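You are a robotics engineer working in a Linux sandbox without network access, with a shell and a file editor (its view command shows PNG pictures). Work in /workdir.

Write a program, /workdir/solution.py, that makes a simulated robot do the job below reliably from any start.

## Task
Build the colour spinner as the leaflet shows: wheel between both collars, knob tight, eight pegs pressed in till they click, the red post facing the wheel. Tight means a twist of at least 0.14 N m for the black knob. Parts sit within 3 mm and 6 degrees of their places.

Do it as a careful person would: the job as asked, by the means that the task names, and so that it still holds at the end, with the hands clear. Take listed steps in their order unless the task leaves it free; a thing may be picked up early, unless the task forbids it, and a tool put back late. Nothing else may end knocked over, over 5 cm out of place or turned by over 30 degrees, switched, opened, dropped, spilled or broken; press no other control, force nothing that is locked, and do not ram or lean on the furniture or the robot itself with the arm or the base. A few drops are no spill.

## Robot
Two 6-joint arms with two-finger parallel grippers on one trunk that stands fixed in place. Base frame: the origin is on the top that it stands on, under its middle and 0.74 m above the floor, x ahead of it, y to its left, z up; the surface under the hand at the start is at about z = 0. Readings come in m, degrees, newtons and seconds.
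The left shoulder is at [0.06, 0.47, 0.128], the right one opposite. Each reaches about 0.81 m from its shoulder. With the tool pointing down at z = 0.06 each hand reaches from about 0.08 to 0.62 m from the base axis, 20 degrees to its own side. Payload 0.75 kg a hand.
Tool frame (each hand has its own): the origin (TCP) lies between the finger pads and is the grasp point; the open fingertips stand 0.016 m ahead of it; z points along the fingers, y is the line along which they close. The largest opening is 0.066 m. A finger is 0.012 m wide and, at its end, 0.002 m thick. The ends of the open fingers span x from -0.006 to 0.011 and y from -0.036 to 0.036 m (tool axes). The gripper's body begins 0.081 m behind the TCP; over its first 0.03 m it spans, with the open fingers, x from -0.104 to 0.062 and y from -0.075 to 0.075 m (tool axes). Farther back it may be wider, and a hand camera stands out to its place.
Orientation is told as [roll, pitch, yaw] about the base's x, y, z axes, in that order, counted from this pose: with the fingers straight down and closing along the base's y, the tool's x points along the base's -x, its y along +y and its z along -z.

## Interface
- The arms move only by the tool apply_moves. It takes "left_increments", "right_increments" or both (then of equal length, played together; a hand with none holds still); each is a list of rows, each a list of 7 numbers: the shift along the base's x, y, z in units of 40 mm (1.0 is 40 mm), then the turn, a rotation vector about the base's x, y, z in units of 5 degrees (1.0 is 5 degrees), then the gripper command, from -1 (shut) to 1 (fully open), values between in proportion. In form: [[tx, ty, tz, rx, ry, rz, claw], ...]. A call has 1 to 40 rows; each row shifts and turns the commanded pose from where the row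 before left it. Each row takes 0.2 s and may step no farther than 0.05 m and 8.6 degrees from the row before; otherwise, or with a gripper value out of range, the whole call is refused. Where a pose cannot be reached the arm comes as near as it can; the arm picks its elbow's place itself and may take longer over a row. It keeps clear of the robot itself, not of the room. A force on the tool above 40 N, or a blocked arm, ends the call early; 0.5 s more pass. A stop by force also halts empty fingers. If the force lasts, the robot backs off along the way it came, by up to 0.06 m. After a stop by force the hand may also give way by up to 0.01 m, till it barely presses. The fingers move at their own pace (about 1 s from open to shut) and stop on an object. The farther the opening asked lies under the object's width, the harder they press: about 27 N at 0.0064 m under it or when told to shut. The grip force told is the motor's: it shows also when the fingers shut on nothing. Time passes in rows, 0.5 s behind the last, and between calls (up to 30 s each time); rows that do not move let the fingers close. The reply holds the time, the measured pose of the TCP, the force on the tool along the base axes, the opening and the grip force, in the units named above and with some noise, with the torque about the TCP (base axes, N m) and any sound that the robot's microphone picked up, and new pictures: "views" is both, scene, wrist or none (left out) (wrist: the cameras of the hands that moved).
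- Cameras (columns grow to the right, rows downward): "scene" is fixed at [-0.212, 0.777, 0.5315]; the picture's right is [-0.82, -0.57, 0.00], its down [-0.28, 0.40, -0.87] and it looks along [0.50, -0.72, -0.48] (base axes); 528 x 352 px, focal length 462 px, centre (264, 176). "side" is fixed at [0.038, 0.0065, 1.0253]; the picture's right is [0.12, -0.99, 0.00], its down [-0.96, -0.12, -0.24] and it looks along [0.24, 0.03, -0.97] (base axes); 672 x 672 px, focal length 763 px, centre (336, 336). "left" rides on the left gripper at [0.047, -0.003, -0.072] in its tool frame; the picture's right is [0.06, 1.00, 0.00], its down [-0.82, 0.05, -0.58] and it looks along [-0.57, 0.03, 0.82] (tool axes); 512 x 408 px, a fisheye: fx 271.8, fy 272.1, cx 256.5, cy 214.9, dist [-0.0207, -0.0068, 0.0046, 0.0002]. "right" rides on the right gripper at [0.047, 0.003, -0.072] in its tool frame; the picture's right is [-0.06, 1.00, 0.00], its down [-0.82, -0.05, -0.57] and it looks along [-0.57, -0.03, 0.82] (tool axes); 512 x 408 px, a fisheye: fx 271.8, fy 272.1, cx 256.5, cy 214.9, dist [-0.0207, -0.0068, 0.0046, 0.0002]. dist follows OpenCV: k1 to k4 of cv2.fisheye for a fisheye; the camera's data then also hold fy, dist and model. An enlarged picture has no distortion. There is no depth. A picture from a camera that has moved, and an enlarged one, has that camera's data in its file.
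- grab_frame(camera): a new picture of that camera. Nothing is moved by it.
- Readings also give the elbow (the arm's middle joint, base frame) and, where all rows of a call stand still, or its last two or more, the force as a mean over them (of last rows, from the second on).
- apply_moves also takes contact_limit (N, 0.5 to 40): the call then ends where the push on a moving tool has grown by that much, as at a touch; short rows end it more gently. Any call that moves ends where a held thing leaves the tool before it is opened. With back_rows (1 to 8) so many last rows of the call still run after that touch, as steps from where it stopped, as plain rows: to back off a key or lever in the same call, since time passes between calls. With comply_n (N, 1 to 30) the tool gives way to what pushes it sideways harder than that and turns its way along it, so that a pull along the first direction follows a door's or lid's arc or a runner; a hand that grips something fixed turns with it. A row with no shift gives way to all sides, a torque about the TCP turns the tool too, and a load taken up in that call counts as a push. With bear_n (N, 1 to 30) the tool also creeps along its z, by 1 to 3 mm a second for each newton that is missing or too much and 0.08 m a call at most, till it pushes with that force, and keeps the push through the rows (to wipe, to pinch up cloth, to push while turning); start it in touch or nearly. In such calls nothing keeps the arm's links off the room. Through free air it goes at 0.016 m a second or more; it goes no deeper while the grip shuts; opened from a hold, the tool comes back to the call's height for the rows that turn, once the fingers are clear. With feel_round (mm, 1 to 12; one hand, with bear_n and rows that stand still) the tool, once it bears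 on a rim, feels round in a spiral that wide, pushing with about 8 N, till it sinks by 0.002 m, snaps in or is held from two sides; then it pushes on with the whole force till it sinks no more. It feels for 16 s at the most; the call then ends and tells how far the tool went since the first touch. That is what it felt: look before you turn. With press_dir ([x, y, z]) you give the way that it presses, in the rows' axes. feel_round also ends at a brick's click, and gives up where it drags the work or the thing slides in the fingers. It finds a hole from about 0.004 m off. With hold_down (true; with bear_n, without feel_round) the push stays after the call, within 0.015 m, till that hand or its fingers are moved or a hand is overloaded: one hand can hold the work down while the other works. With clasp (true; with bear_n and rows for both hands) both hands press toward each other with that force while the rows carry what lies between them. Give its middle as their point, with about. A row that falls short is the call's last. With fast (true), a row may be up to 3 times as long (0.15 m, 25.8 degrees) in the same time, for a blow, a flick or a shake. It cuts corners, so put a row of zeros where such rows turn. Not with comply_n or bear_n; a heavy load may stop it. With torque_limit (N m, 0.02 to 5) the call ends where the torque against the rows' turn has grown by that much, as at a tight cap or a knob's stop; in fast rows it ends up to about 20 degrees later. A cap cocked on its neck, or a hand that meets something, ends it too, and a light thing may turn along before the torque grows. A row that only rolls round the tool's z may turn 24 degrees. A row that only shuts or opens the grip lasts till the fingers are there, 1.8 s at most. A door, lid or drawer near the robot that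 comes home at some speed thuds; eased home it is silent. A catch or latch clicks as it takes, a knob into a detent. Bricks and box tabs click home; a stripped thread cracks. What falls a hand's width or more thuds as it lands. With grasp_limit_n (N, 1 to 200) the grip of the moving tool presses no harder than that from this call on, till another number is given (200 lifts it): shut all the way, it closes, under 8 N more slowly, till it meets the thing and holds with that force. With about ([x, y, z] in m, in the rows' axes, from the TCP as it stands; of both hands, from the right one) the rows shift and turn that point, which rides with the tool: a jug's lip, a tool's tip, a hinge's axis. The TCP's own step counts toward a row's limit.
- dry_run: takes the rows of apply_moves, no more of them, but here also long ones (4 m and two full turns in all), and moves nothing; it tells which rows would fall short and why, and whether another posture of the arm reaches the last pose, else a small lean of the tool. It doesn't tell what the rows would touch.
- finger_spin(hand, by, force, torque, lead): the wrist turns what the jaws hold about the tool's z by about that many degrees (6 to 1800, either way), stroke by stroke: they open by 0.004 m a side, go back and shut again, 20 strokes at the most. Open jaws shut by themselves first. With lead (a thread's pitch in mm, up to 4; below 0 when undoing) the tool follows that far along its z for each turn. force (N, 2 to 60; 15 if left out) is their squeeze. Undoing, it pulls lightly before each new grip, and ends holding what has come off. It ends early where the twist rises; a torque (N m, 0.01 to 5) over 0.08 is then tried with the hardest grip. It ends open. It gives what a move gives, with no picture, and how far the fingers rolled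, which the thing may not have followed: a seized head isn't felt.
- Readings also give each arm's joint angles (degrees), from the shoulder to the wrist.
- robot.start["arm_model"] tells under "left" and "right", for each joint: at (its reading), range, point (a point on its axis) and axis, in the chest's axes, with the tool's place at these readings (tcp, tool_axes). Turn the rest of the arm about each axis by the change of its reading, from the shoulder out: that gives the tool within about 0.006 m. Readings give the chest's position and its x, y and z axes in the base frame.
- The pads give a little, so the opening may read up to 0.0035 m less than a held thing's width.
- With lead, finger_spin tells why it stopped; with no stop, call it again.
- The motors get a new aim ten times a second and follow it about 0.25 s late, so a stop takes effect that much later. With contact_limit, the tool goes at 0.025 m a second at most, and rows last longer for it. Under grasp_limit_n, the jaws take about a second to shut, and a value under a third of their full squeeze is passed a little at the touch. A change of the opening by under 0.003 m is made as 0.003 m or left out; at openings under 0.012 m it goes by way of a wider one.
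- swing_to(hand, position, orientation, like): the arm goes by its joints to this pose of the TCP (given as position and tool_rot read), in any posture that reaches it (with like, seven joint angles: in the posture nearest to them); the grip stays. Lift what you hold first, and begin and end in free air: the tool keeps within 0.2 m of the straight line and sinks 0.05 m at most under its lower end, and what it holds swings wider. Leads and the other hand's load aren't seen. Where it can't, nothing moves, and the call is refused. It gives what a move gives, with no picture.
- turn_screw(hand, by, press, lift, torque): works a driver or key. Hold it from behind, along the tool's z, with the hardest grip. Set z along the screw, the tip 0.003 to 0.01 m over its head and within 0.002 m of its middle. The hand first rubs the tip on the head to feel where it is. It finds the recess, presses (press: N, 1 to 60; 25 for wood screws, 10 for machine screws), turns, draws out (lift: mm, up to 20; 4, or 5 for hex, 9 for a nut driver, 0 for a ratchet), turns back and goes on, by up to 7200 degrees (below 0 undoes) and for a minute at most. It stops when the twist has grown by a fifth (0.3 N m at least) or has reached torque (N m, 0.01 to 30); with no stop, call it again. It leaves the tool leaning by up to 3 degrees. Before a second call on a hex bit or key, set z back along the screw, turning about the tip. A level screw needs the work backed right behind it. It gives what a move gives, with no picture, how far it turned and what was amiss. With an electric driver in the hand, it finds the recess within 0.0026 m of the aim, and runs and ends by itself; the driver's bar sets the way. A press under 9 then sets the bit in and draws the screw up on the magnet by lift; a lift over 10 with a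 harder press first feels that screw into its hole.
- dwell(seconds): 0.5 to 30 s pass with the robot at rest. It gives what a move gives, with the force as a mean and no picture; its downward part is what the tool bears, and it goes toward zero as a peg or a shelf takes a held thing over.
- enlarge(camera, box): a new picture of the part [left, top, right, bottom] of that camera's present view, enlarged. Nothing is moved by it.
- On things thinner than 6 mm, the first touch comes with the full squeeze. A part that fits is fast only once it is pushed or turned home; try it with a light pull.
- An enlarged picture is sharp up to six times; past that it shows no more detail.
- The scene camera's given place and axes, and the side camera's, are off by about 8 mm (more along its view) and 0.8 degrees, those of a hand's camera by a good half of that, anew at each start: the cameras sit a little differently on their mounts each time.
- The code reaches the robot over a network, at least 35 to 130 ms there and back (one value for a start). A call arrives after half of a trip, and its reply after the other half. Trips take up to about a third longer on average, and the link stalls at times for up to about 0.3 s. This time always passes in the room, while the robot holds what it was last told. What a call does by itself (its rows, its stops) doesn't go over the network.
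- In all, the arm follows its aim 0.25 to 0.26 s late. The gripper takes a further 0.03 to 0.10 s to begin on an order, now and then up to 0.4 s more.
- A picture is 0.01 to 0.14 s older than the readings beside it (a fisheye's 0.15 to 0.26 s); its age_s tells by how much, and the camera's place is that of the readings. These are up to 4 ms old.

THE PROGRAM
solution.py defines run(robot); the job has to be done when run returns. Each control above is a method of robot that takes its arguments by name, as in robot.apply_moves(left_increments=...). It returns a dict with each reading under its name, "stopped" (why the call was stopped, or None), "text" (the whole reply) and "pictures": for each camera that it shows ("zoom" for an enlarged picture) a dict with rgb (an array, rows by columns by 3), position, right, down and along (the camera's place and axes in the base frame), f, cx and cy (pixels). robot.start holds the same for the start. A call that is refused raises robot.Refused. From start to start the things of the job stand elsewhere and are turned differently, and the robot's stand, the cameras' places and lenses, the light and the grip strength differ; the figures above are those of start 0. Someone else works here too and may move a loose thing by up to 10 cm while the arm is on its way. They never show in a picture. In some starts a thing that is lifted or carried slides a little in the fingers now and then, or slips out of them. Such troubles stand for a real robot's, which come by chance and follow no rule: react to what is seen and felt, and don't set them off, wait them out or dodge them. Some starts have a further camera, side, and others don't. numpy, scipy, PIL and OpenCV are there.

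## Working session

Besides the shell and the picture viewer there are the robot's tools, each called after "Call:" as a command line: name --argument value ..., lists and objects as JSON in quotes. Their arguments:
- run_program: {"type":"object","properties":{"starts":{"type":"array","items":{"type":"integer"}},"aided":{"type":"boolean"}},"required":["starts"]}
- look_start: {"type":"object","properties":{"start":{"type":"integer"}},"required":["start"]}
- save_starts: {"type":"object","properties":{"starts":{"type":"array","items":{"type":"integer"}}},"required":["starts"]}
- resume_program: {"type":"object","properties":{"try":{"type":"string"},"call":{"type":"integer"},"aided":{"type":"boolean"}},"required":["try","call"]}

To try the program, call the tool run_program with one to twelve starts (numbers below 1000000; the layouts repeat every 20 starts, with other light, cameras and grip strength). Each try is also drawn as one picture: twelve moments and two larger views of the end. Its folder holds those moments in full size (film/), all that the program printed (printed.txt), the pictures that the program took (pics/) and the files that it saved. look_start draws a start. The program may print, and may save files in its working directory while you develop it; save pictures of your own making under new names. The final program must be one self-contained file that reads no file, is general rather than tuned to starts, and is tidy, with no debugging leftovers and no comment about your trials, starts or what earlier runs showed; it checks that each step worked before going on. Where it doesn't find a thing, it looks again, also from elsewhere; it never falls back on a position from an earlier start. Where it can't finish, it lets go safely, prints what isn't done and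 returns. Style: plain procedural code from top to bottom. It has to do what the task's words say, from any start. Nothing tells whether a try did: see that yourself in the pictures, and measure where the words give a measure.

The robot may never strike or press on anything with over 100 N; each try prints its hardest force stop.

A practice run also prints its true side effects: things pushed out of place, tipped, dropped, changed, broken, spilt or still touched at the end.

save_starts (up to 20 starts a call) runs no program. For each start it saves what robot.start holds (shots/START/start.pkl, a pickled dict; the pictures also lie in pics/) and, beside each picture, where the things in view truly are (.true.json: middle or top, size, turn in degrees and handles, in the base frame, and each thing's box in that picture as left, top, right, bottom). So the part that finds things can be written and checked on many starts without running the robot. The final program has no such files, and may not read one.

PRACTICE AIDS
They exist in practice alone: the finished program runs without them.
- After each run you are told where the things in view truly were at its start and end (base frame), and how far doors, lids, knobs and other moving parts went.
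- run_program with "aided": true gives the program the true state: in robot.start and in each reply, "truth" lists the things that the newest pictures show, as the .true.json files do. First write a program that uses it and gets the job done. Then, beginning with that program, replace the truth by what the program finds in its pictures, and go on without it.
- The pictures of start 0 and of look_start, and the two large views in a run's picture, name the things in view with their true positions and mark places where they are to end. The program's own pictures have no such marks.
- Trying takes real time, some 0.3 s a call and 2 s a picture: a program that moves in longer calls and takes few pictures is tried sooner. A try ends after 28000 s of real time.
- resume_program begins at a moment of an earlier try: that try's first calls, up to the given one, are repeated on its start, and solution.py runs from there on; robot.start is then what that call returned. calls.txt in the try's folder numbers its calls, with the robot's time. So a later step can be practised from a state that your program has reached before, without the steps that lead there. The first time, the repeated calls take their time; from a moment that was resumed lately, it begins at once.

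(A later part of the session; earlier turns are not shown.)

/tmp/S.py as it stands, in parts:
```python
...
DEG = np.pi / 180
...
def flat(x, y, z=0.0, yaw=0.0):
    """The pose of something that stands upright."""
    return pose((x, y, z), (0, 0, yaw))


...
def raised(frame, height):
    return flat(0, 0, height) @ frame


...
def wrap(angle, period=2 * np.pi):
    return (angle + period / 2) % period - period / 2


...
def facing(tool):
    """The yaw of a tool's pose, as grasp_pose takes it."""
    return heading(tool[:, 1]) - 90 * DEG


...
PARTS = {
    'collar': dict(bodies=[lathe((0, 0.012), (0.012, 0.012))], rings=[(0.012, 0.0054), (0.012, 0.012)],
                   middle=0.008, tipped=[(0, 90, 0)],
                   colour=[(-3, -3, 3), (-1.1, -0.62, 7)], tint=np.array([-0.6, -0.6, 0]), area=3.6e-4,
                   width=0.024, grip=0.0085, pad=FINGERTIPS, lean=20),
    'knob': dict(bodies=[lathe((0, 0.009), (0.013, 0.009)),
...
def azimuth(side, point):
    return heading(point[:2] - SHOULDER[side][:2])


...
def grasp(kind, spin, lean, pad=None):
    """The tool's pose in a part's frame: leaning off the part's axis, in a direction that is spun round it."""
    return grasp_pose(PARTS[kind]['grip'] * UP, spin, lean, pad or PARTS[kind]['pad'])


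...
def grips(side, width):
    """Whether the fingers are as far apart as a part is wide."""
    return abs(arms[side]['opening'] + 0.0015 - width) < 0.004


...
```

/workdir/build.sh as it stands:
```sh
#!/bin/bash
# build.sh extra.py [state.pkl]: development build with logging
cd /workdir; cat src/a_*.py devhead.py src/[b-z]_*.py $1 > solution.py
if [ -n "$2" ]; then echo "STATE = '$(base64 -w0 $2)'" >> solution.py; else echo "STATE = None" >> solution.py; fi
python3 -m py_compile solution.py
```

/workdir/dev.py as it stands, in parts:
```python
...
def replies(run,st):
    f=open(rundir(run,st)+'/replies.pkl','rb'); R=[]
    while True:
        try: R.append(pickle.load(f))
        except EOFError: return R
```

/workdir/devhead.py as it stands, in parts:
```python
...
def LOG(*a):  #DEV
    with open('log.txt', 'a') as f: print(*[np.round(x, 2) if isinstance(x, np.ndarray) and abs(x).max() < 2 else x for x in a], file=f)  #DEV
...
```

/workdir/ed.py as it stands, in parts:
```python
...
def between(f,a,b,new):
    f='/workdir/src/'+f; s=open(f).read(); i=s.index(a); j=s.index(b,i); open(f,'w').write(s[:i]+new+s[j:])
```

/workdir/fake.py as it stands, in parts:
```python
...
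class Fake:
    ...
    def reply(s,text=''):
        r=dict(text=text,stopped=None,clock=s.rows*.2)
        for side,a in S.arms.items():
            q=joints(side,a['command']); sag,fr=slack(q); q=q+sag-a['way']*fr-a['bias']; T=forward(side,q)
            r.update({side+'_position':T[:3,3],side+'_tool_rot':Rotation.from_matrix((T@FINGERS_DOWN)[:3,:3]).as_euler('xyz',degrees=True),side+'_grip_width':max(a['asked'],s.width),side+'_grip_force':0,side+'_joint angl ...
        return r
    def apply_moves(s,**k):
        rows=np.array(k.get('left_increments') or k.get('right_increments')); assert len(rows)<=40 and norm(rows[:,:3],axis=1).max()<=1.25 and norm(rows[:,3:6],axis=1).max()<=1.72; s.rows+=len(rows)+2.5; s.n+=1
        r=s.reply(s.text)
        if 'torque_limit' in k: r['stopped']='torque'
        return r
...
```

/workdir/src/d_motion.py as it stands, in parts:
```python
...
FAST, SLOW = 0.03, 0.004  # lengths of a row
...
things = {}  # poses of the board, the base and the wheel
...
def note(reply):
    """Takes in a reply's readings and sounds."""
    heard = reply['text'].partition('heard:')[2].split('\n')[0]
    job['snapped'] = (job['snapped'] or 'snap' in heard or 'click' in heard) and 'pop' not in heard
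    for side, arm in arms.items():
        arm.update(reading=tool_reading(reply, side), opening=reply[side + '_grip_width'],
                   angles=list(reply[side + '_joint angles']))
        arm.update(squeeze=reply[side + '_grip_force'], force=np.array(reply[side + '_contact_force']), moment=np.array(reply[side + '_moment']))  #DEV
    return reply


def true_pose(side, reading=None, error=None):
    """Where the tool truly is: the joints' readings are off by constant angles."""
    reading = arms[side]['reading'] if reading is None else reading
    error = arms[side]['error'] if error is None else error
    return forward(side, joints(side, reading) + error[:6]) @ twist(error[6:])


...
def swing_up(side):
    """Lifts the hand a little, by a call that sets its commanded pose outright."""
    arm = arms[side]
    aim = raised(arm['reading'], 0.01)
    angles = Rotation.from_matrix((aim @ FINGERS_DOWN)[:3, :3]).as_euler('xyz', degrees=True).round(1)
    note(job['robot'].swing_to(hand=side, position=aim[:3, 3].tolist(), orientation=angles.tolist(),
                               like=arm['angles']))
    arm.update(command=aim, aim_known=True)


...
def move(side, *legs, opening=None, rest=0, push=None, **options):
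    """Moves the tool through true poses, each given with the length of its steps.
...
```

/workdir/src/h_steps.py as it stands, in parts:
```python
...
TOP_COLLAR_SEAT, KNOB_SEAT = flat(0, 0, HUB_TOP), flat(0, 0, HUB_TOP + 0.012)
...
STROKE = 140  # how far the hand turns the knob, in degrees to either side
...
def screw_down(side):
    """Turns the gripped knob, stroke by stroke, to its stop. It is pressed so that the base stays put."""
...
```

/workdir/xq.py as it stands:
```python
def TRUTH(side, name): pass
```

```bash
cd /workdir && grep -nE " (49[0-9]|50[0-2])\.[0-9] s" runs/042_start412/calls.txt | cut -c1-100; cat > t95.py <<'E'
from dev import *
R=replies(42,412)
for r in R:
    rep=[x for x in r if isinstance(x,dict) and 'text' in x][0]
    if 493<rep['clock']<501:
        print(r[0],r[1],r[2],rep['clock'],[ (k[5:],rep[k]) for k in rep if k.startswith('left_') and k[5:] in ('position','tool_rot','contact_force','moment','grip_width','joint angles')], [l for l in rep['text'].split('\n') if not l.startswith(('left','right','chest','clock'))])
        print('   cmd',r[3]['left'][0][:3,3]*1000)
E
python3 t95.py | cut -c1-520; grep -n "knob" src/f_parts.py src/c_shapes.py | cut -c1-200
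```

```text
157:157 490.5 s apply_moves
158:158 494.3 s apply_moves
159:159 495.1 s apply_moves
160:160 496.2 s apply_moves
161:161 497.8 s apply_moves
162:162 499.8 s apply_moves
163:163 500.6 s swing_to
164:164 502.3 s apply_moves
158 apply_moves {} 494.3 [('position', [0.3027, 0.1681, 0.1015]), ('tool_rot', [0.5, 3.4, 12.1]), ('contact_force', [-0.6, -2.9, 1.6]), ('moment', [-0.06, -0.07, 0.8]), ('grip_width', 0.029), ('joint angles', [49.8, 10.9, 0.0, 100.7, 3.0, 70.5, 60.8])] []
   cmd [303.1 171.5  98.8]
159 apply_moves {} 495.1 [('position', [0.3027, 0.1681, 0.1015]), ('tool_rot', [0.5, 3.4, 11.9]), ('contact_force', [-1.1, -1.5, -0.2]), ('moment', [-0.09, -0.09, 0.72]), ('grip_width', 0.029), ('joint angles', [49.8, 11.0, 0.0, 100.6, 3.0, 70.5, 60.6])] []
   cmd [303.1 171.5  98.8]
160 apply_moves {} 496.2 [('position', [0.3014, 0.1683, 0.1025]), ('tool_rot', [0.9, 3.5, 12.4]), ('contact_force', [-0.9, 1.9, -18.2]), ('moment', [-0.03, 0.01, -0.02]), ('grip_width', 0.029), ('joint angles', [50.0, 10.9, 0.0, 100.5, 2.8, 71.1, 61.3])] []
   cmd [305.4 160.9 124.5]
161 apply_moves {} 497.8 [('position', [0.301, 0.1659, 0.1037]), ('tool_rot', [0.5, 3.4, 12.2]), ('contact_force', [-0.8, 1.1, -15.5]), ('moment', [-0.4, -0.03, -0.03]), ('grip_width', 0.049), ('joint angles', [50.2, 10.9, 0.0, 100.2, 3.0, 71.0, 61.3])] []
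   cmd [305.4 160.9 124.5]
162 apply_moves {} 499.8 [('position', [0.3018, 0.1646, 0.1586]), ('tool_rot', [0.0, 2.9, 12.3]), ('contact_force', [0.4, -0.2, -0.3]), ('moment', [0.01, -0.02, -0.03]), ('grip_width', 0.049), ('joint angles', [50.3, 7.9, 0.0, 93.4, 2.7, 80.1, 62.0])] []
   cmd [301.  161.8 170.9]
163 swing_to {'hand': 'left', 'position': [0.3018, 0.1646, 0.1686], 'orientation': [0.0, 2.9, 12.3], 'like': [50.3, 7.9, 0.0, 93.4, 2.7, 80.1, 62.0]} 500.6 [('position', [0.2993, 0.1675, 0.1617]), ('tool_rot', [1.0, 3.3, 12.2]), ('contact_force', [-1.6, 2.1, -0.7]), ('moment', [-0.08, -0.02, 0.01]), ('grip_width', 0.049), ('joint angles', [50.3, 7.7, 0.0, 93.1, 2.6, 81.6, 62.0])] []
   cmd [301.  161.8 170.9]
src/f_parts.py:20:    'knob': dict(bodies=[lathe((0, 0.009), (0.013, 0.009)),
src/f_parts.py:88:    turn = {'knob': 15 * DEG, 'post': 5 * DEG}.get(kind, 0.001) if upright(guess) else 12 * DEG
src/f_parts.py:192:        yaws = {'collar': [0], 'knob': [0, 18]}.get(kind, [])
src/f_parts.py:194:        settled = kind != 'knob' and any(score > 0.9 and beside(frame, ray) for frame, score in fits)
```

```bash
cd /workdir && cat > solution.py <<'E'
import numpy as np
def show(tag, r):
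    print(tag, r['clock'], r['left_position'], r['left_contact_force'], r['left_moment'], r['left_grip_width'],
          [(t['name'], t['centre'], t.get('tilt')) for t in r.get('truth', []) if t['name'] in ('black knob', 'spindle base')])
def run(robot):
    z = lambda g, n: [[0, 0, 0, 0, 0, 0, g]] * n
    show('held', robot.apply_moves(left_increments=z(-1, 2), views='both'))
    g = 2 * 0.049 / 0.066 - 1
    show('open', robot.apply_moves(left_increments=z(g, 4), views='both'))
    robot.enlarge(camera='left', box=[150, 120, 360, 320])
    show('open', robot.apply_moves(left_increments=z(g, 3), views='both'))
    for k in range(4):
        show('lift', robot.apply_moves(left_increments=[[0, 0, 0.2, 0, 0, 0, g]] + z(g, 2), views='both'))
E
```

```text
(no output)
```

Call:
resume_program --try "042_start412" --call 160 --aided true

```text
start 412: the program ran to its end; ended at 505 s after 8 calls; force stops 0; side effects: spin knob is still touched; picture: runs/043_start412/film.png
truly, at the start (base frame, m): spindle base middle [0.302, 0.142, 0.046], turned -88.0 degrees; brass collar middle [0.336, -0.109, 0.02], turned -92.0 degrees; colour wheel middle [0.331, 0.412, 0.022], turned -69.0 degrees; brass collar middle [0.333, -0.162, 0.02], turned -92.0 degrees; red marker post middle [0.355, -0.052, 0.045], turned 178.0 degrees; black knob middle [0.335, -0.239, 0.028], turned 105.0 degrees; white peg middle [0.277, -0.069, 0.02], turned -92.0 degrees; white peg middle [0.275, -0.114, 0.02], turned -92.0 degrees; white peg middle [0.273, -0.159, 0.02], turned -92.0 degrees; white peg middle [0.272, -0.204, 0.02], turned -92.0 degrees; white peg middle [0.229, -0.067, 0.02], turned -92.0 degrees; white peg middle [0.227, -0.112, 0.02], turned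 -92.0 degrees; white peg middle [0.226, -0.157, 0.02], turned -92.0 degrees; white peg middle [0.224, -0.202, 0.02], turned -92.0 degrees; peg board middle [0.284, -0.136, 0.007], turned -92.0 degrees; colour spinner leaflet middle [0.594, 0.166, 0.133], turned -88.0 degrees
truly, at the end (base frame, m): spindle base middle [0.302, 0.163, 0.067], turned -88.0 degrees; brass collar middle [0.302, 0.173, 0.097], turned -173.0 degrees; colour wheel middle [0.301, 0.176, 0.076], turned -119.0 degrees; brass collar middle [0.302, 0.181, 0.054], turned 160.0 degrees; red marker post middle [0.355, -0.052, 0.045], turned 178.0 degrees; black knob middle [0.302, 0.168, 0.118], turned 118.0 degrees; white peg middle [0.277, -0.069, 0.02], turned -92.0 degrees; white peg middle [0.275, -0.114, 0.02], turned -92.0 degrees; white peg middle [0.273, -0.159, 0.02], turned -92.0 degrees; white peg middle [0.272, -0.204, 0.02], turned -92.0 degrees; white peg middle [0.229, -0.067, 0.02], turned -92.0 degrees; white peg middle [0.227, -0.112, 0.02], turned -92.0 degrees; white peg middle [0.226, -0.157, 0.02], turned -92.0 degrees; white peg middle [0.224, -0.202, 0.02], turned -92.0 degrees; peg board middle [0.284, -0.136, 0.007], turned -92.0 degrees; wheel tray middle [0.331, 0.412, 0.007], turned -69.0 degrees
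held 497.2 [0.3017, 0.1685, 0.1027] [-1.2, 0.9, -19.5] [0.15, 0.05, 0.04] 0.029 [('spindle base', [0.303, 0.149, 0.047], 1), ('black knob', [0.303, 0.163, 0.096], 0)]
open 498.8 [0.3009, 0.1659, 0.1043] [-1.6, 0.9, -16.8] [-0.38, -0.06, 0.0] 0.049 [('spindle base', [0.301, 0.155, 0.047], 1), ('black knob', [0.301, 0.17, 0.096], 1)]
open 500.1 [0.301, 0.1656, 0.1047] [-1.1, 0.8, -16.1] [-0.4, -0.02, 0.03] 0.049 [('spindle base', [0.302, 0.155, 0.047], 1), ('black knob', [0.301, 0.17, 0.096], 1)]
lift 501.3 [0.3013, 0.1649, 0.109] [-0.1, 0.0, -17.5] [-0.48, -0.05, -0.03] 0.0487 [('spindle base', [0.302, 0.156, 0.051], 3), ('black knob', [0.301, 0.169, 0.1], 3)]
lift 502.6 [0.3012, 0.1648, 0.1141] [1.2, -1.6, -19.1] [-0.44, -0.04, -0.02] 0.0487 [('spindle base', [0.302, 0.158, 0.055], 5), ('black knob', [0.301, 0.169, 0.105], 5)]
lift 503.8 [0.3016, 0.1642, 0.1207] [1.3, -1.7, -18.2] [-0.46, -0.04, -0.05] 0.0487 [('spindle base', [0.302, 0.16, 0.06], 8), ('black knob', [0.302, 0.168, 0.111], 8)]
lift 505.1 [0.3019, 0.1643, 0.1283] [0.5, -1.4, -18.9] [-0.45, -0.1, -0.03] 0.0487 [('spindle base', [0.302, 0.163, 0.067], 11), ('black knob', [0.302, 0.168, 0.118], 11)]
```

```bash
cd /workdir && ls runs/043_start412/pics | tr '\n' ' ' && head -c 300 solution.py && cat mont.py | head -20
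```

```text
201_left.json 201_left.png 201_scene.json 201_scene.png 202_left.json 202_left.png 202_scene.json 202_scene.png 203_zoom.json 203_zoom.png 204_left.json 204_left.png 204_scene.json 204_scene.png 205_left.json 205_left.png 205_scene.json 205_scene.png 206_left.json 206_left.png 206_scene.json 206_scene.png 207_left.json 207_left.png 207_scene.json 207_scene.png 208_left.json 208_left.png 208_scene.json 208_scene.png import numpy as np
def show(tag, r):
    print(tag, r['clock'], r['left_position'], r['left_contact_force'], r['left_moment'], r['left_grip_width'],
          [(t['name'], t['centre'], t.get('tilt')) for t in r.get('truth', []) if t['name'] in ('black knob', 'spindle base')])
def run(robot):
    z =import sys,cv2,numpy as np
def mont(files,out,cols=3,size=None,labels=True):
    ims=[cv2.imread(f) if isinstance(f,str) else f for f in files]
    if size: ims=[cv2.resize(i,(size,int(size*i.shape[0]/i.shape[1])),interpolation=cv2.INTER_AREA if size<i.shape[1] else cv2.INTER_CUBIC) for i in ims]
    H=max(i.shape[0] for i in ims);W=max(i.shape[1] for i in ims)
    rows=(len(ims)+cols-1)//cols
    o=np.zeros((rows*H,cols*W,3),np.uint8)
    for k,i in enumerate(ims):
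        i=i.copy()
        if labels and isinstance(files[k],str): cv2.putText(i,files[k].split('/')[-1][:-4],(3,14),0,0.5,(0,255,255),1)
        o[k//cols*H:k//cols*H+i.shape[0],k%cols*W:k%cols*W+i.shape[1]]=i
    cv2.imwrite(out,o)
if __name__=='__main__':
    mont(sys.argv[4:],sys.argv[1],int(sys.argv[2]),int(sys.argv[3]) or None)
```

```bash
cd /workdir && P=runs/043_start412/pics && python3 mont.py v/a.png 2 640 $P/201_left.png $P/202_left.png $P/203_zoom.png $P/208_scene.png
```

```text
(no output)
```

View /workdir/v/a.png

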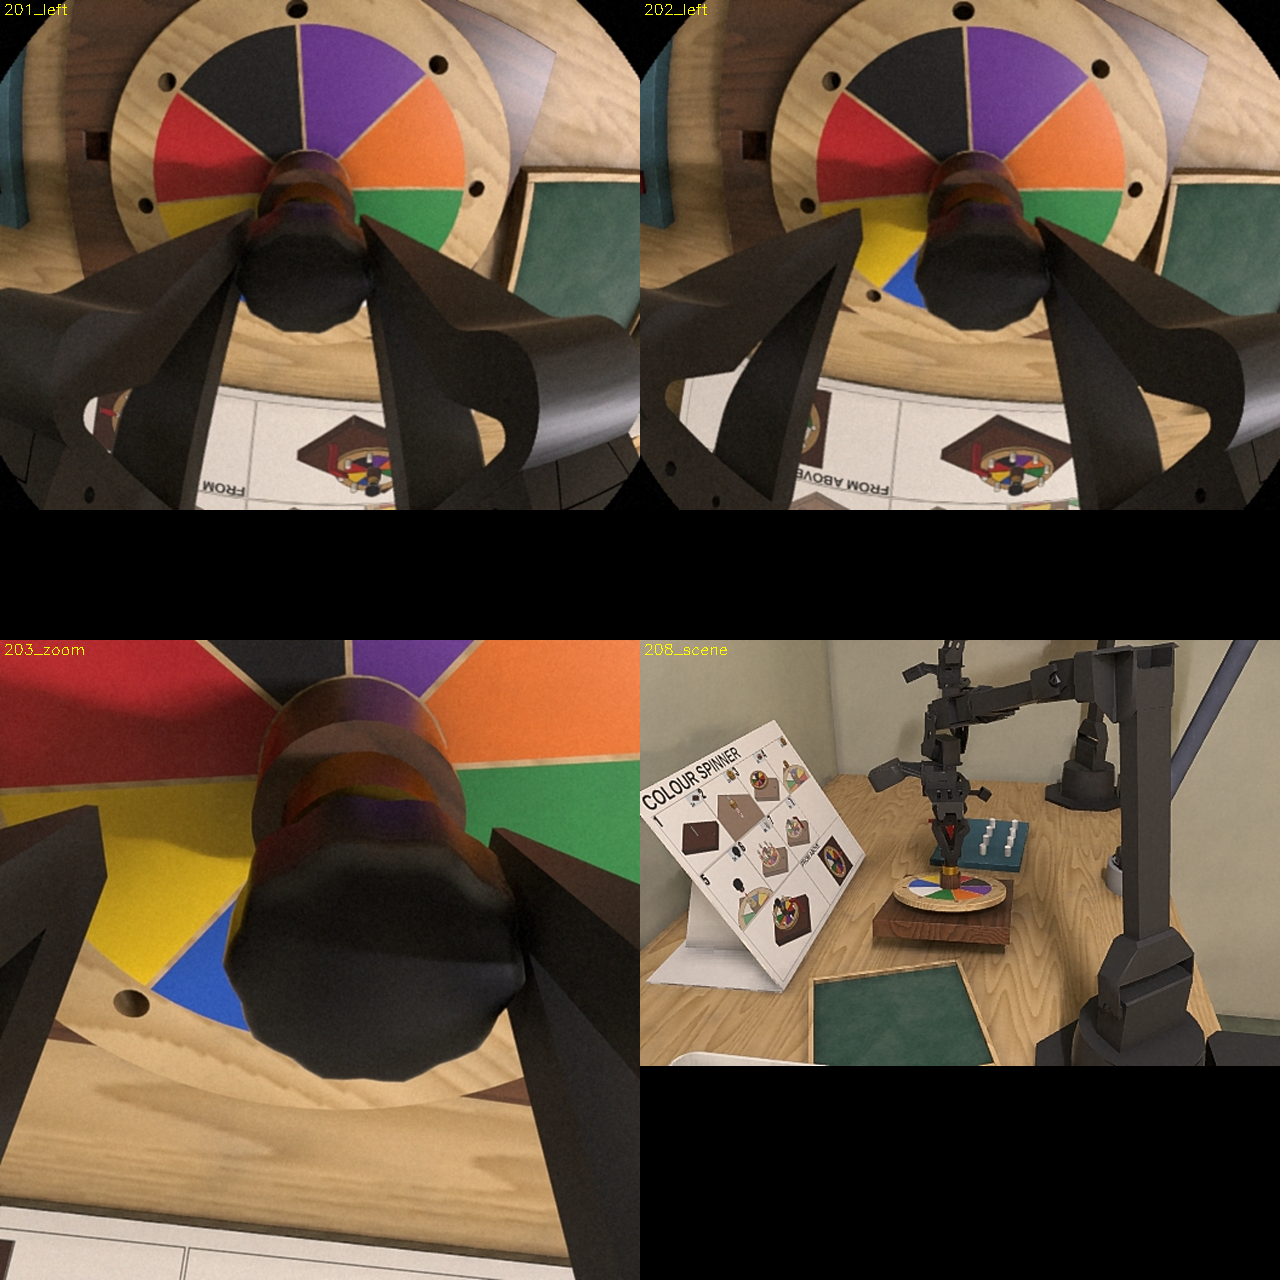

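```bash
cd /workdir && cat > solution.py <<'E'
import numpy as np
def show(tag, r):
    print(tag, r['clock'], r['left_position'], r['left_tool_rot'][2], r['left_contact_force'], r['left_moment'], r['left_grip_width'],
          [(t['name'][:5], t['centre'], t.get('tilt'), t.get('yaw')) for t in r.get('truth', []) if t['name'] in ('black knob', 'spindle base')])
def run(robot):
    z = lambda g, n: [[0, 0, 0, 0, 0, 0, g]] * n
    show('relax', robot.apply_moves(left_increments=[[0, 0, 0, 0, 0, 0.45, -1]] + z(-1, 2), views='wrist'))
    g = 2 * 0.049 / 0.066 - 1
    show('open', robot.apply_moves(left_increments=z(g, 4), views='wrist'))
    for k in range(4):
        show('lift', robot.apply_moves(left_increments=[[0, 0, 0.2, 0, 0, 0, g]] + z(g, 2), views='wrist'))
E
```

```text
(no output)
```

Call:
resume_program --try "042_start412" --call 159 --aided true

```text
start 412: the program ran to its end; ended at 503 s after 6 calls; force stops 0; side effects: none; picture: runs/044_start412/film.png
truly, at the start (base frame, m): spindle base middle [0.302, 0.142, 0.046], turned -88.0 degrees; brass collar middle [0.336, -0.109, 0.02], turned -92.0 degrees; colour wheel middle [0.331, 0.412, 0.022], turned -69.0 degrees; brass collar middle [0.333, -0.162, 0.02], turned -92.0 degrees; red marker post middle [0.355, -0.052, 0.045], turned 178.0 degrees; black knob middle [0.335, -0.239, 0.028], turned 105.0 degrees; white peg middle [0.277, -0.069, 0.02], turned -92.0 degrees; white peg middle [0.275, -0.114, 0.02], turned -92.0 degrees; white peg middle [0.273, -0.159, 0.02], turned -92.0 degrees; white peg middle [0.272, -0.204, 0.02], turned -92.0 degrees; white peg middle [0.229, -0.067, 0.02], turned -92.0 degrees; white peg middle [0.227, -0.112, 0.02],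 turned -92.0 degrees; white peg middle [0.226, -0.157, 0.02], turned -92.0 degrees; white peg middle [0.224, -0.202, 0.02], turned -92.0 degrees; peg board middle [0.284, -0.136, 0.007], turned -92.0 degrees; colour spinner leaflet middle [0.594, 0.166, 0.133], turned -88.0 degrees
truly, at the end (base frame, m): spindle base middle [0.304, 0.148, 0.046], turned -89.0 degrees; brass collar middle [0.304, 0.163, 0.074], turned -173.0 degrees; colour wheel middle [0.304, 0.163, 0.052], turned -119.0 degrees; brass collar middle [0.304, 0.163, 0.03], turned 159.0 degrees; red marker post middle [0.355, -0.052, 0.045], turned 178.0 degrees; black knob middle [0.304, 0.163, 0.095], turned 117.0 degrees; white peg middle [0.277, -0.069, 0.02], turned -92.0 degrees; white peg middle [0.275, -0.114, 0.02], turned -92.0 degrees; white peg middle [0.273, -0.159, 0.02], turned -92.0 degrees; white peg middle [0.272, -0.204, 0.02], turned -92.0 degrees; white peg middle [0.229, -0.067, 0.02], turned -92.0 degrees; white peg middle [0.227, -0.112, 0.02], turned -92.0 degrees; white peg middle [0.226, -0.157, 0.02], turned -92.0 degrees; white peg middle [0.224, -0.202, 0.02], turned -92.0 degrees; wheel tray middle [0.331, 0.412, 0.007], turned -69.0 degrees; peg board middle [0.284, -0.136, 0.007], turned -92.0 degrees
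relax 496.4 [0.3029, 0.1684, 0.1014] 11.9 [0.3, -1.8, 1.0] [-0.13, -0.03, -0.05] 0.029 [('spind', [0.304, 0.148, 0.046], 0, -89.0), ('black', [0.304, 0.163, 0.095], 0, 117.0)]
open 498.0 [0.3022, 0.1702, 0.1013] 12.0 [-0.1, 0.4, 0.3] [-0.06, 0.01, -0.04] 0.049 [('spind', [0.304, 0.148, 0.046], 0, -89.0), ('black', [0.304, 0.163, 0.095], 0, 117.0)]
lift 499.2 [0.3006, 0.1726, 0.1031] 12.1 [-0.5, 1.2, -1.5] [-0.07, -0.03, -0.03] 0.049 [('spind', [0.304, 0.148, 0.046], 0, -89.0), ('black', [0.304, 0.163, 0.095], 0, 117.0)]
lift 500.4 [0.3005, 0.1725, 0.1078] 12.1 [-0.7, 0.8, -1.3] [-0.08, -0.01, 0.0] 0.049 [('spind', [0.304, 0.148, 0.046], 0, -89.0), ('black', [0.304, 0.163, 0.095], 0, 117.0)]
lift 501.6 [0.3006, 0.1728, 0.1149] 12.2 [-0.4, 1.0, -1.8] [-0.06, -0.01, -0.04] 0.049 [('spind', [0.304, 0.148, 0.046], 0, -89.0), ('black', [0.304, 0.163, 0.095], 0, 117.0)]
lift 502.8 [0.3006, 0.1725, 0.1227] 12.2 [-0.6, 0.8, -1.1] [-0.05, -0.03, -0.02] 0.049 [('spind', [0.304, 0.148, 0.046], 0, -89.0), ('black', [0.304, 0.163, 0.095], 0, 117.0)]
```

```bash
cd /workdir && cat > e21.py <<'E'
from ed import *
between('h_steps.py','def screw_down','def set_on_stud','''def screw_down(side):
    """Turns the gripped knob, stroke by stroke, to its stop.

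    It is pressed so that the base stays put, and never pulled, or a rib may catch on an opening finger.
    """
    centre = flat(*(things['wheel'] @ raised(KNOB_SEAT, 0.005))[:3, 3])
    ahead = azimuth(side, centre[:3, 3])

    def at(turn):
        return centre @ grasp('knob', ahead + turn * DEG, 0)

    def level_at(turn):
        return raised(at(turn), (true_pose(side) - at(turn))[2, 3])

    def present():
        return wrap(facing(true_pose(side)) - ahead) / DEG

    for _ in range(16):
        stroke = [(level_at(turn), FAST) for turn in np.linspace(present(), -STROKE, 9)]
        move(side, stroke[0], push=10, rest=2)
        stopped = move(side, *stroke[1:], push=10, torque_limit=0.3)['stopped']
        if stopped:
            replies = move(side, (level_at(present() - 12), SLOW), push=14, rest=1), move(side, push=14, rest=1)
            twisting = [reply[side + '_moment'][2] for reply in replies]
            LOG('  STROKE', _, twisting, true_pose(side)[:3, 3] * 1000); TRUTH(side, ('knob', 'base'))  #DEV
        move(side, (true_pose(side), SLOW), push=2, rest=1)
        if stopped:
            return 'torque' in stopped and np.mean(twisting) > 0.25
        move(side, opening=0.044, rest=3, push=0)
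        move(side, *[(at(turn), FAST) for turn in np.linspace(present(), STROKE, 9)[1:]], push=0)
        move(side, opening=0, rest=4, push=0)
        if not grips(side, PARTS['knob']['width']):
            break
    return False


''')
E
python3 e21.py && python3 t28.py 1 2>&1 | tail -3 | cut -c1-150; ls runs/042_start412/state* runs/042_start413/state*; grep -h "STROKE" runs/04[02]*/log.txt | cut -c1-60 | head -30; grep -c . /dev/null; sed -n '/PICK post/,$p' runs/042_start408/log.txt | sed -E 's/ dq \[[^]]*\]//; s/ lead \[[^]]*\]//; s/ err .*//; s/ +/ /g' | cut -c1-170 | grep -vE "spot|sectors" | head -90
```

```text
  POST 8 [ 3.56  7.33 -9.95] [0 0 0]
  POST 14 [  6.17  12.93 -17.12] [0 0 0]
-- the red post 575 s 227 cpu 7.0
runs/042_start412/state000.pkl
runs/042_start412/state011.pkl
runs/042_start412/state029.pkl
runs/042_start412/state048.pkl
runs/042_start412/state063.pkl
runs/042_start413/state000.pkl
runs/042_start413/state011.pkl
runs/042_start413/state025.pkl
runs/042_start413/state044.pkl
runs/042_start413/state060.pkl
runs/042_start413/state158.pkl
runs/042_start413/state175.pkl
runs/042_start413/state215.pkl
runs/042_start413/state260.pkl
runs/042_start413/state279.pkl
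runs/042_start413/state298.pkl
runs/042_start413/state317.pkl
runs/042_start413/state336.pkl
runs/042_start413/state359.pkl
runs/042_start413/state377.pkl
  STROKE 8 [0.7, 0.66] [292.8 108.1 105.6]
  STROKE 8 [0.56, 0.49] [186.5 186.  106. ]
  STROKE 8 [0.57, 0.54] [268.8  34.7 105.3]
  STROKE 8 [0.4, 0.37] [302.7 142.  104. ]
  STROKE 8 [0.51, 0.43] [307.4 163.2 105.9]
  STROKE 8 [0.43, 0.41] [283.1 123.6 105.2]
  STROKE 8 [0.7, 0.68] [243.4 130.6 105.4]
  STROKE 8 [0.33, 0.23] [281.6 108.6 106.8]
  STROKE 8 [0.35, 0.31] [273.6 149.5 105.2]
  STROKE 8 [0.98, 0.84] [257.8  40.1  97. ]
  STROKE 8 [0.69, 0.61] [334.5 140.9 105.4]
  STROKE 8 [0.66, 0.6] [304.1 147.8 106.5]
  STROKE 8 [0.56, 0.54] [245.2 129.9 105.7]
  STROKE 8 [0.65, 0.6] [257.4 118.1 105.6]
  STROKE 8 [0.71, 0.7] [261.8 119.2 106.7]
  STROKE 8 [0.61, 0.57] [334.5 130.2 105.7]
  STROKE 8 [0.39, 0.35] [224.3 161.3 105.6]
  STROKE 8 [0.8, 0.72] [306.1 163.  100.4]
  STROKE 8 [0.55, 0.57] [277.  135.9 105.1]
  STROKE 8 [0.52, 0.48] [258.  131.  104.7]
  STROKE 8 [0.67, 0.68] [284.  121.5 105.3]
  STROKE 8 [0.5, 0.47] [296.7 129.7 106. ]
0
PICK post right lean 0.0 spin 0 yaw 1 merit 0.76 relay [-0. 0. 1.]
 move r 973.7 [347.9 -43.6 114. ] miss [0.5 0.4 0.3] [-0.2 0.1 -0.2 0.3 0.1 -0.3] F [-0.1 -0.2 0.2] M [-1. 6. -2.] w 0.0315 0.1 
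SHOT 160 right
see board 0.85 106 [ 0.1 -0.6 0.1] [ 0. -0. -0.] at [ 294. -130.5 1.7] -90.3
 refit post [343.8 -43.6 16.1] [-0. 0. 1.] 0.87
 move r 977.4 [348.4 -43.9 75.9] miss [ 0.9 -0.3 -0.7] [-0.2 0.2 -0.2 0.2 0.1 -0.2] F [1.1 0.1 0.6] M [-2. 3. 4.] w 0.0315 0.1 
SHOT 161 right
see board 0.66 54 [-0.4 0.1 0.1] [ 0. 0. -0.] at [ 294.1 -130.1 1.7] -90.3
 refit post [344.4 -43.2 16.2] [-0. 0. 1.] 0.93
 pick miss [-0.3 -0.7 0.8]
 move r 979.4 [347.1 -44.9 74.5] miss [-1.3 -1. -1.3] [ 0.1 0.1 0.1 -0.1 0.2 0.1] F [ 0.5 -0.4 3.2] M [-14. -2. -2.] w 0.0128 33.2 
 move r 982.2 [346.5 -43. 104.7] miss [-0.5 1.9 0.1] [ 0.1 0.4 -0.7 0.2 0.4 -0.1] F [ 0.9 0.1 -2. ] M [ 0. -4. 0.] w 0.0128 32.9 
SHOT 162 right
 held post 0.98 [-0.1 0.2 -0.4] [ 0.3 -0.4 -0.1] in tool [ 2.7 0.5 58.7] world [343.4 -42.9 46. ] [-0.5 -0.3]
 putting 0.93
 move r 986.9 [344. -42. 187.3] miss [-0.1 -2.2 -1.4] [-0.1 -0.7 1.5 -0.1 -0.8 0. ] F [ 1.6 2.6 -0.2] M [ 9. -1. -2.] w 0.0128 33.7 
SHOT 163 right
 held post 0.96 [ 0.2 -0.2 0.3] [-0.3 -0.3 -0. ] in tool [ 2.6 0.3 58.4] world [344.7 -45.4 129. ] [-0.7 -0.3]
see board 0.95 114 [ 1.4 -0.8 -0.1] [ 0. -0. 0.] at [ 293.3 -131.5 1.7] -90.3
 move r 990.7 [341.7 -41.3 90.5] miss [-1.7 -0.3 -0.7] [ 0.1 -0.3 0.7 0. -0.5 0.4] F [ 0.1 -0.1 0. ] M [ 0. 5. -7.] w 0.0128 32.6 
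SHOT 164 right
 held post 0.93 [ 0.2 -0.1 -0.3] [0. 0.7 0.1] in tool [ 2.4 0.2 58.6] world [342.2 -44.7 31.9] [-0.3 0.7]
see board 0.81 89 [-0.4 0.6 0.2] [-0. 0. 0.] at [ 293.9 -131.1 1.7] -90.3
 hover miss [-0.4 2.1 -1. ]
 move r 993.1 [342.8 -42.1 92. ] miss [-1. -0.6 0.5] [ 0. -0.4 0.7 0. -0.5 -0.2] F [0.5 0.1 1.3] M [ 1. 1. -4.] w 0.0128 32.6 
SHOT 165 right
 held post 0.80 [-0.1 0.1 0. ] [0.1 0.1 0.1] in tool [ 2.5 0.3 58.6] world [343.4 -44.9 33.4] [-0.3 -0.1]
see board 0.83 92 [0. 0.1 0. ] [-0. 0. -0.] at [ 294. -131.1 1.7] -90.3
 hover miss [-0.6 1.1 0.5]
 move r 995.6 [344.9 -40.6 92.2] miss [1. 0.9 0.8] [ 0.1 0.2 -0.6 -0.3 0.3 0.2] F [-0.7 -0.6 1.8] M [-4. 3. -5.] w 0.0128 32.8 
SHOT 166 right
 held post 0.87 [ 0.1 0.1 -0.1] [ 0.1 -0.1 0.1] in tool [ 2.5 0.3 58.6] world [345.6 -43.6 33.6] [-0.5 0.1]
see board 0.82 90 [-0.2 0.1 0. ] [-0. 0. -0.] at [ 294.1 -130.9 1.7] -90.3
 hover miss [ 0.6 -1.1 0.7]
 move r 998.0 [343.8 -41.6 91.7] miss [-0.2 -0.4 0.1] [-0.1 -0.1 0.2 0.2 -0.1 -0. ] F [0. 0.6 0.5] M [-2. 1. -4.] w 0.0128 33.1 
SHOT 167 right
 held post 0.80 [ 0. -0.1 -0. ] [-0.1 -0.1 0.1] in tool [ 2.4 0.3 58.6] world [344.3 -44.3 33.1] [-0.2 -0.2]
see board 0.81 91 [ 0.2 -0.1 -0. ] [0. 0. 0.] at [ 294. -131.1 1.7] -90.3
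 hover miss [0. 0.2 0.2]
 move r 999.5 [343.8 -42.6 77.5] miss [-0.1 -1.2 -1. ] [-0.1 -0.2 0.6 0.1 -0.4 -0.1] F [-1.1 -0.1 0. ] M [2. 0. 3.] w 0.0128 32.7 
 move r 1000.3 [344.6 -41.5 75.1] miss [ 0.7 -0.1 0.6] [-0. -0.1 0.1 -0.1 -0.1 -0.1] F [-2.3 -3.1 0.1] M [-9. 5. 2.] w 0.0128 33.0 
 move r 1002.1 [344.8 -41. 75. ] miss [ 0.2 0.5 -0.1] [ 0. 0. -0. -0. -0.1 0. ] F [-1.2 -1.6 0. ] M [-5. -1. 1.] w 0.0317 0.1 
 move r 1004.1 [344.9 -41. 124. ] miss [ 0.1 0. -1. ] [ 0.1 0.1 -0. -0.1 -0. -0.4] F [-0.4 0.4 -2.5] M [ 3. 0. -1.] w 0.0317 0.1 
 move r 1008.5 [ 297.7 -132.9 234.5] miss [-0.1 -0.9 -1.5] [-0.3 0.3 -0.2 0.6 0.6 -0.8] F [1.8 1.7 0.2] M [ 2. -3. 6.] w 0.0657 0.0 
SHOT 168 right
see board 0.98 224 [ 0.7 -0.1 -0.1] [ 0. -0. -0.2] at [ 294. -131.7 1.7] -90.5
PICK post left lean -15 spin 0 yaw 89 merit 0.73 [0. 0.1 1. ]
 move r 1010.8 [ 364.3 -322. 195.1] miss [ 0.2 -2.1 -0.8] [-0.3 0.1 0.1 -0. 0.1 -0.2] F [2.2 1.8 1. ] M [ 0. 7. -8.] w 0.0657 0.0 
 move l 1017.0 [347. -34.2 110.3] miss [-0.2 -0.2 -1.3] [ 0. 0.3 -0.4 -0.2 0.4 0.4] F [ 1.4 -1. 1.8] M [5. 4. 0.] w 0.0319 0.0 
SHOT 169 left
see board 0.73 89 [ 1.2 -2.3 -0.5] [ 0.1 0.1 -0.2] at [ 292.8 -132.6 1.7] -90.6
 refit post [342.6 -48.3 15.8] [0. 0.1 1. ] 0.75
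 move l 1020.5 [344.7 -37.7 76.3] miss [-0.3 -0.2 1.9] [-0.1 -0.3 0.1 0.2 -0.1 -0.1] F [ 0.7 -1.1 1.1] M [2. 4. 1.] w 0.0319 0.0 
SHOT 170 left
see board 0.65 68 [0.3 0.1 0.1] [-0. 0. -0.1] at [ 292.9 -132.8 1.7] -90.7
 refit post [342.7 -48.3 16. ] [0. 0.1 1. ] 0.74
 pick miss [ 0.8 0.5 -1.6]
 move l 1022.5 [343.8 -37. 73.2] miss [-0.9 0.6 -2.9] [ 0.1 0.3 -0.1 -0.3 0.3 0.2] F [0. 2.3 2.4] M [-1. -9. 5.] w 0.013 33.1 
 move l 1025.3 [346. -33.6 104. ] miss [1. 1.6 0.9] [ 0.2 -0.3 0.5 -0. -0.2 -0.1] F [ 0.7 -0.8 -0.4] M [-4. -3. 2.] w 0.0128 32.6 
SHOT 171 left
 held post 0.71 [-0.7 -0.2 0.1] [-0.4 1.3 0.3] in tool [-6.4 -0.3 58. ] world [343.9 -45.7 47. ] [1.8 4.8]
 putting 0.85
 move l 1029.3 [158.6 105. 189.9] miss [-1.3 -0. 2. ] [-0. 0. -0.4 -0.3 0.6 0.3] F [ 0.4 -2.7 1. ] M [-2. -4. 7.] w 0.0128 32.5 
SHOT 172 left
 held post 0.65 [0.6 0. 0.2] [ 0.1 -0.8 0. ] in tool [-7. -0.3 57.7] world [151.8 104.2 132.3] [-0.6 0. ]
see base 0.72 49 [0.5 0.4 0. ] [0. 0. 0.1] at [244.5 117.5 0.3] -171.2
 move l 1033.0 [160.7 103.6 100. ] miss [ 1. -0.9 1.4] [ 0.2 0.1 -0.4 -0.1 0.3 0.1] F [0.2 1. 0.7] M [ 6. -3. 0.] w 0.0128 33.2 
SHOT 173 left
 held post 0.61 [ 0.2 0.1 -0.3] [ 0.1 -0.3 -0.1] in tool [-7.3 -0.1 57.9] world [153.6 102.6 42. ] [-0.3 0.2]
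see base 0.83 45 [ 0.6 -0.4 0.1] [-0. -0. 0.1] at [243.9 117.8 0.3] -171.1
 hover miss [ 1.5 -1.1 1. ]
 move l 1035.5 [158.8 105. 98. ] miss [-0.4 0.4 -0.9] [ 0. 0.2 -0.1 -0.1 0.3 0.1] F [0.2 0.1 1.1] M [ 5. -1. 5.] w 0.0128 32.6 
SHOT 174 left
 held post 0.68 [-1.1 -0. 0.5] [-0. 0.7 0. ] in tool [-6.2 -0.1 57.7] world [150.3 104. 40.6] [0.7 0. ]
see base 0.90 44 [-0.2 -0. 0.1] [-0. -0. -0.] at [244.1 117.8 0.3] -171.1
 hover miss [-1.8 0.8 -0.5]
 move l 1038.0 [158.6 105.4 97.1] miss [-1.2 0.7 -1.5] [-0.2 0.2 -0. 0.2 0.3 -0.2] F [-0.1 1.7 0.8] M [ 4. 7. -2.] w 0.0128 32.8 
SHOT 175 left
 held post 0.63 [-0.3 0.1 0. ] [0.1 0.4 0. ] in tool [-5.9 -0. 57.8] world [150.6 104.8 39.5] [ 0.2 -0.3]
see base 0.80 40 [ 0.3 -0.2 0.1] [-0. -0. 0.1] at [243.8 117.9 0.3] -171.1
 hover miss [-1.1 1.5 -1.6]
 move l 1040.4 [159.7 103.6 99. ] miss [ 0.3 -1.1 0.3] [-0. -0.1 0.1 -0. -0.5 -0.2] F [ 0.6 -0.3 0.9] M [ 2. -1. 1.] w 0.0128 32.7 
SHOT 176 left
 held post 0.61 [ 0.5 0.1 -0. ] [ 0.2 -0.3 -0. ] in tool [-6.3 0.1 57.7] world [152.8 102.2 41.4] [-0.7 0.4]
see base 0.76 41 [-0.1 0.3 0.1] [-0. -0. -0.] at [244. 117.6 0.3] -171.1
 hover miss [ 0.7 -1.2 0.3]
 move l 1042.9 [158.9 103.5 99.4] miss [-0.5 -1. 0.7] [-0.1 -0. -0.1 0. -0.1 -0.2] F [ 0.5 -0.1 0.5] M [4. 1. 5.] w 0.0128 33.4 
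SHOT 177 left
 held post 0.62 [-0.5 0. -0. ] [0. 0.5 0.1] in tool [-5.9 0.1 57.8] world [151.2 102.1 41.8] [0.2 0.4]
see base 0.80 39 [ 0.1 -0.1 0.1] [-0. -0. -0.] at [243.9 117.7 0.4] -171.1
```

```bash
cd /workdir && ./build.sh xq.py
```

```text
(no output)
```

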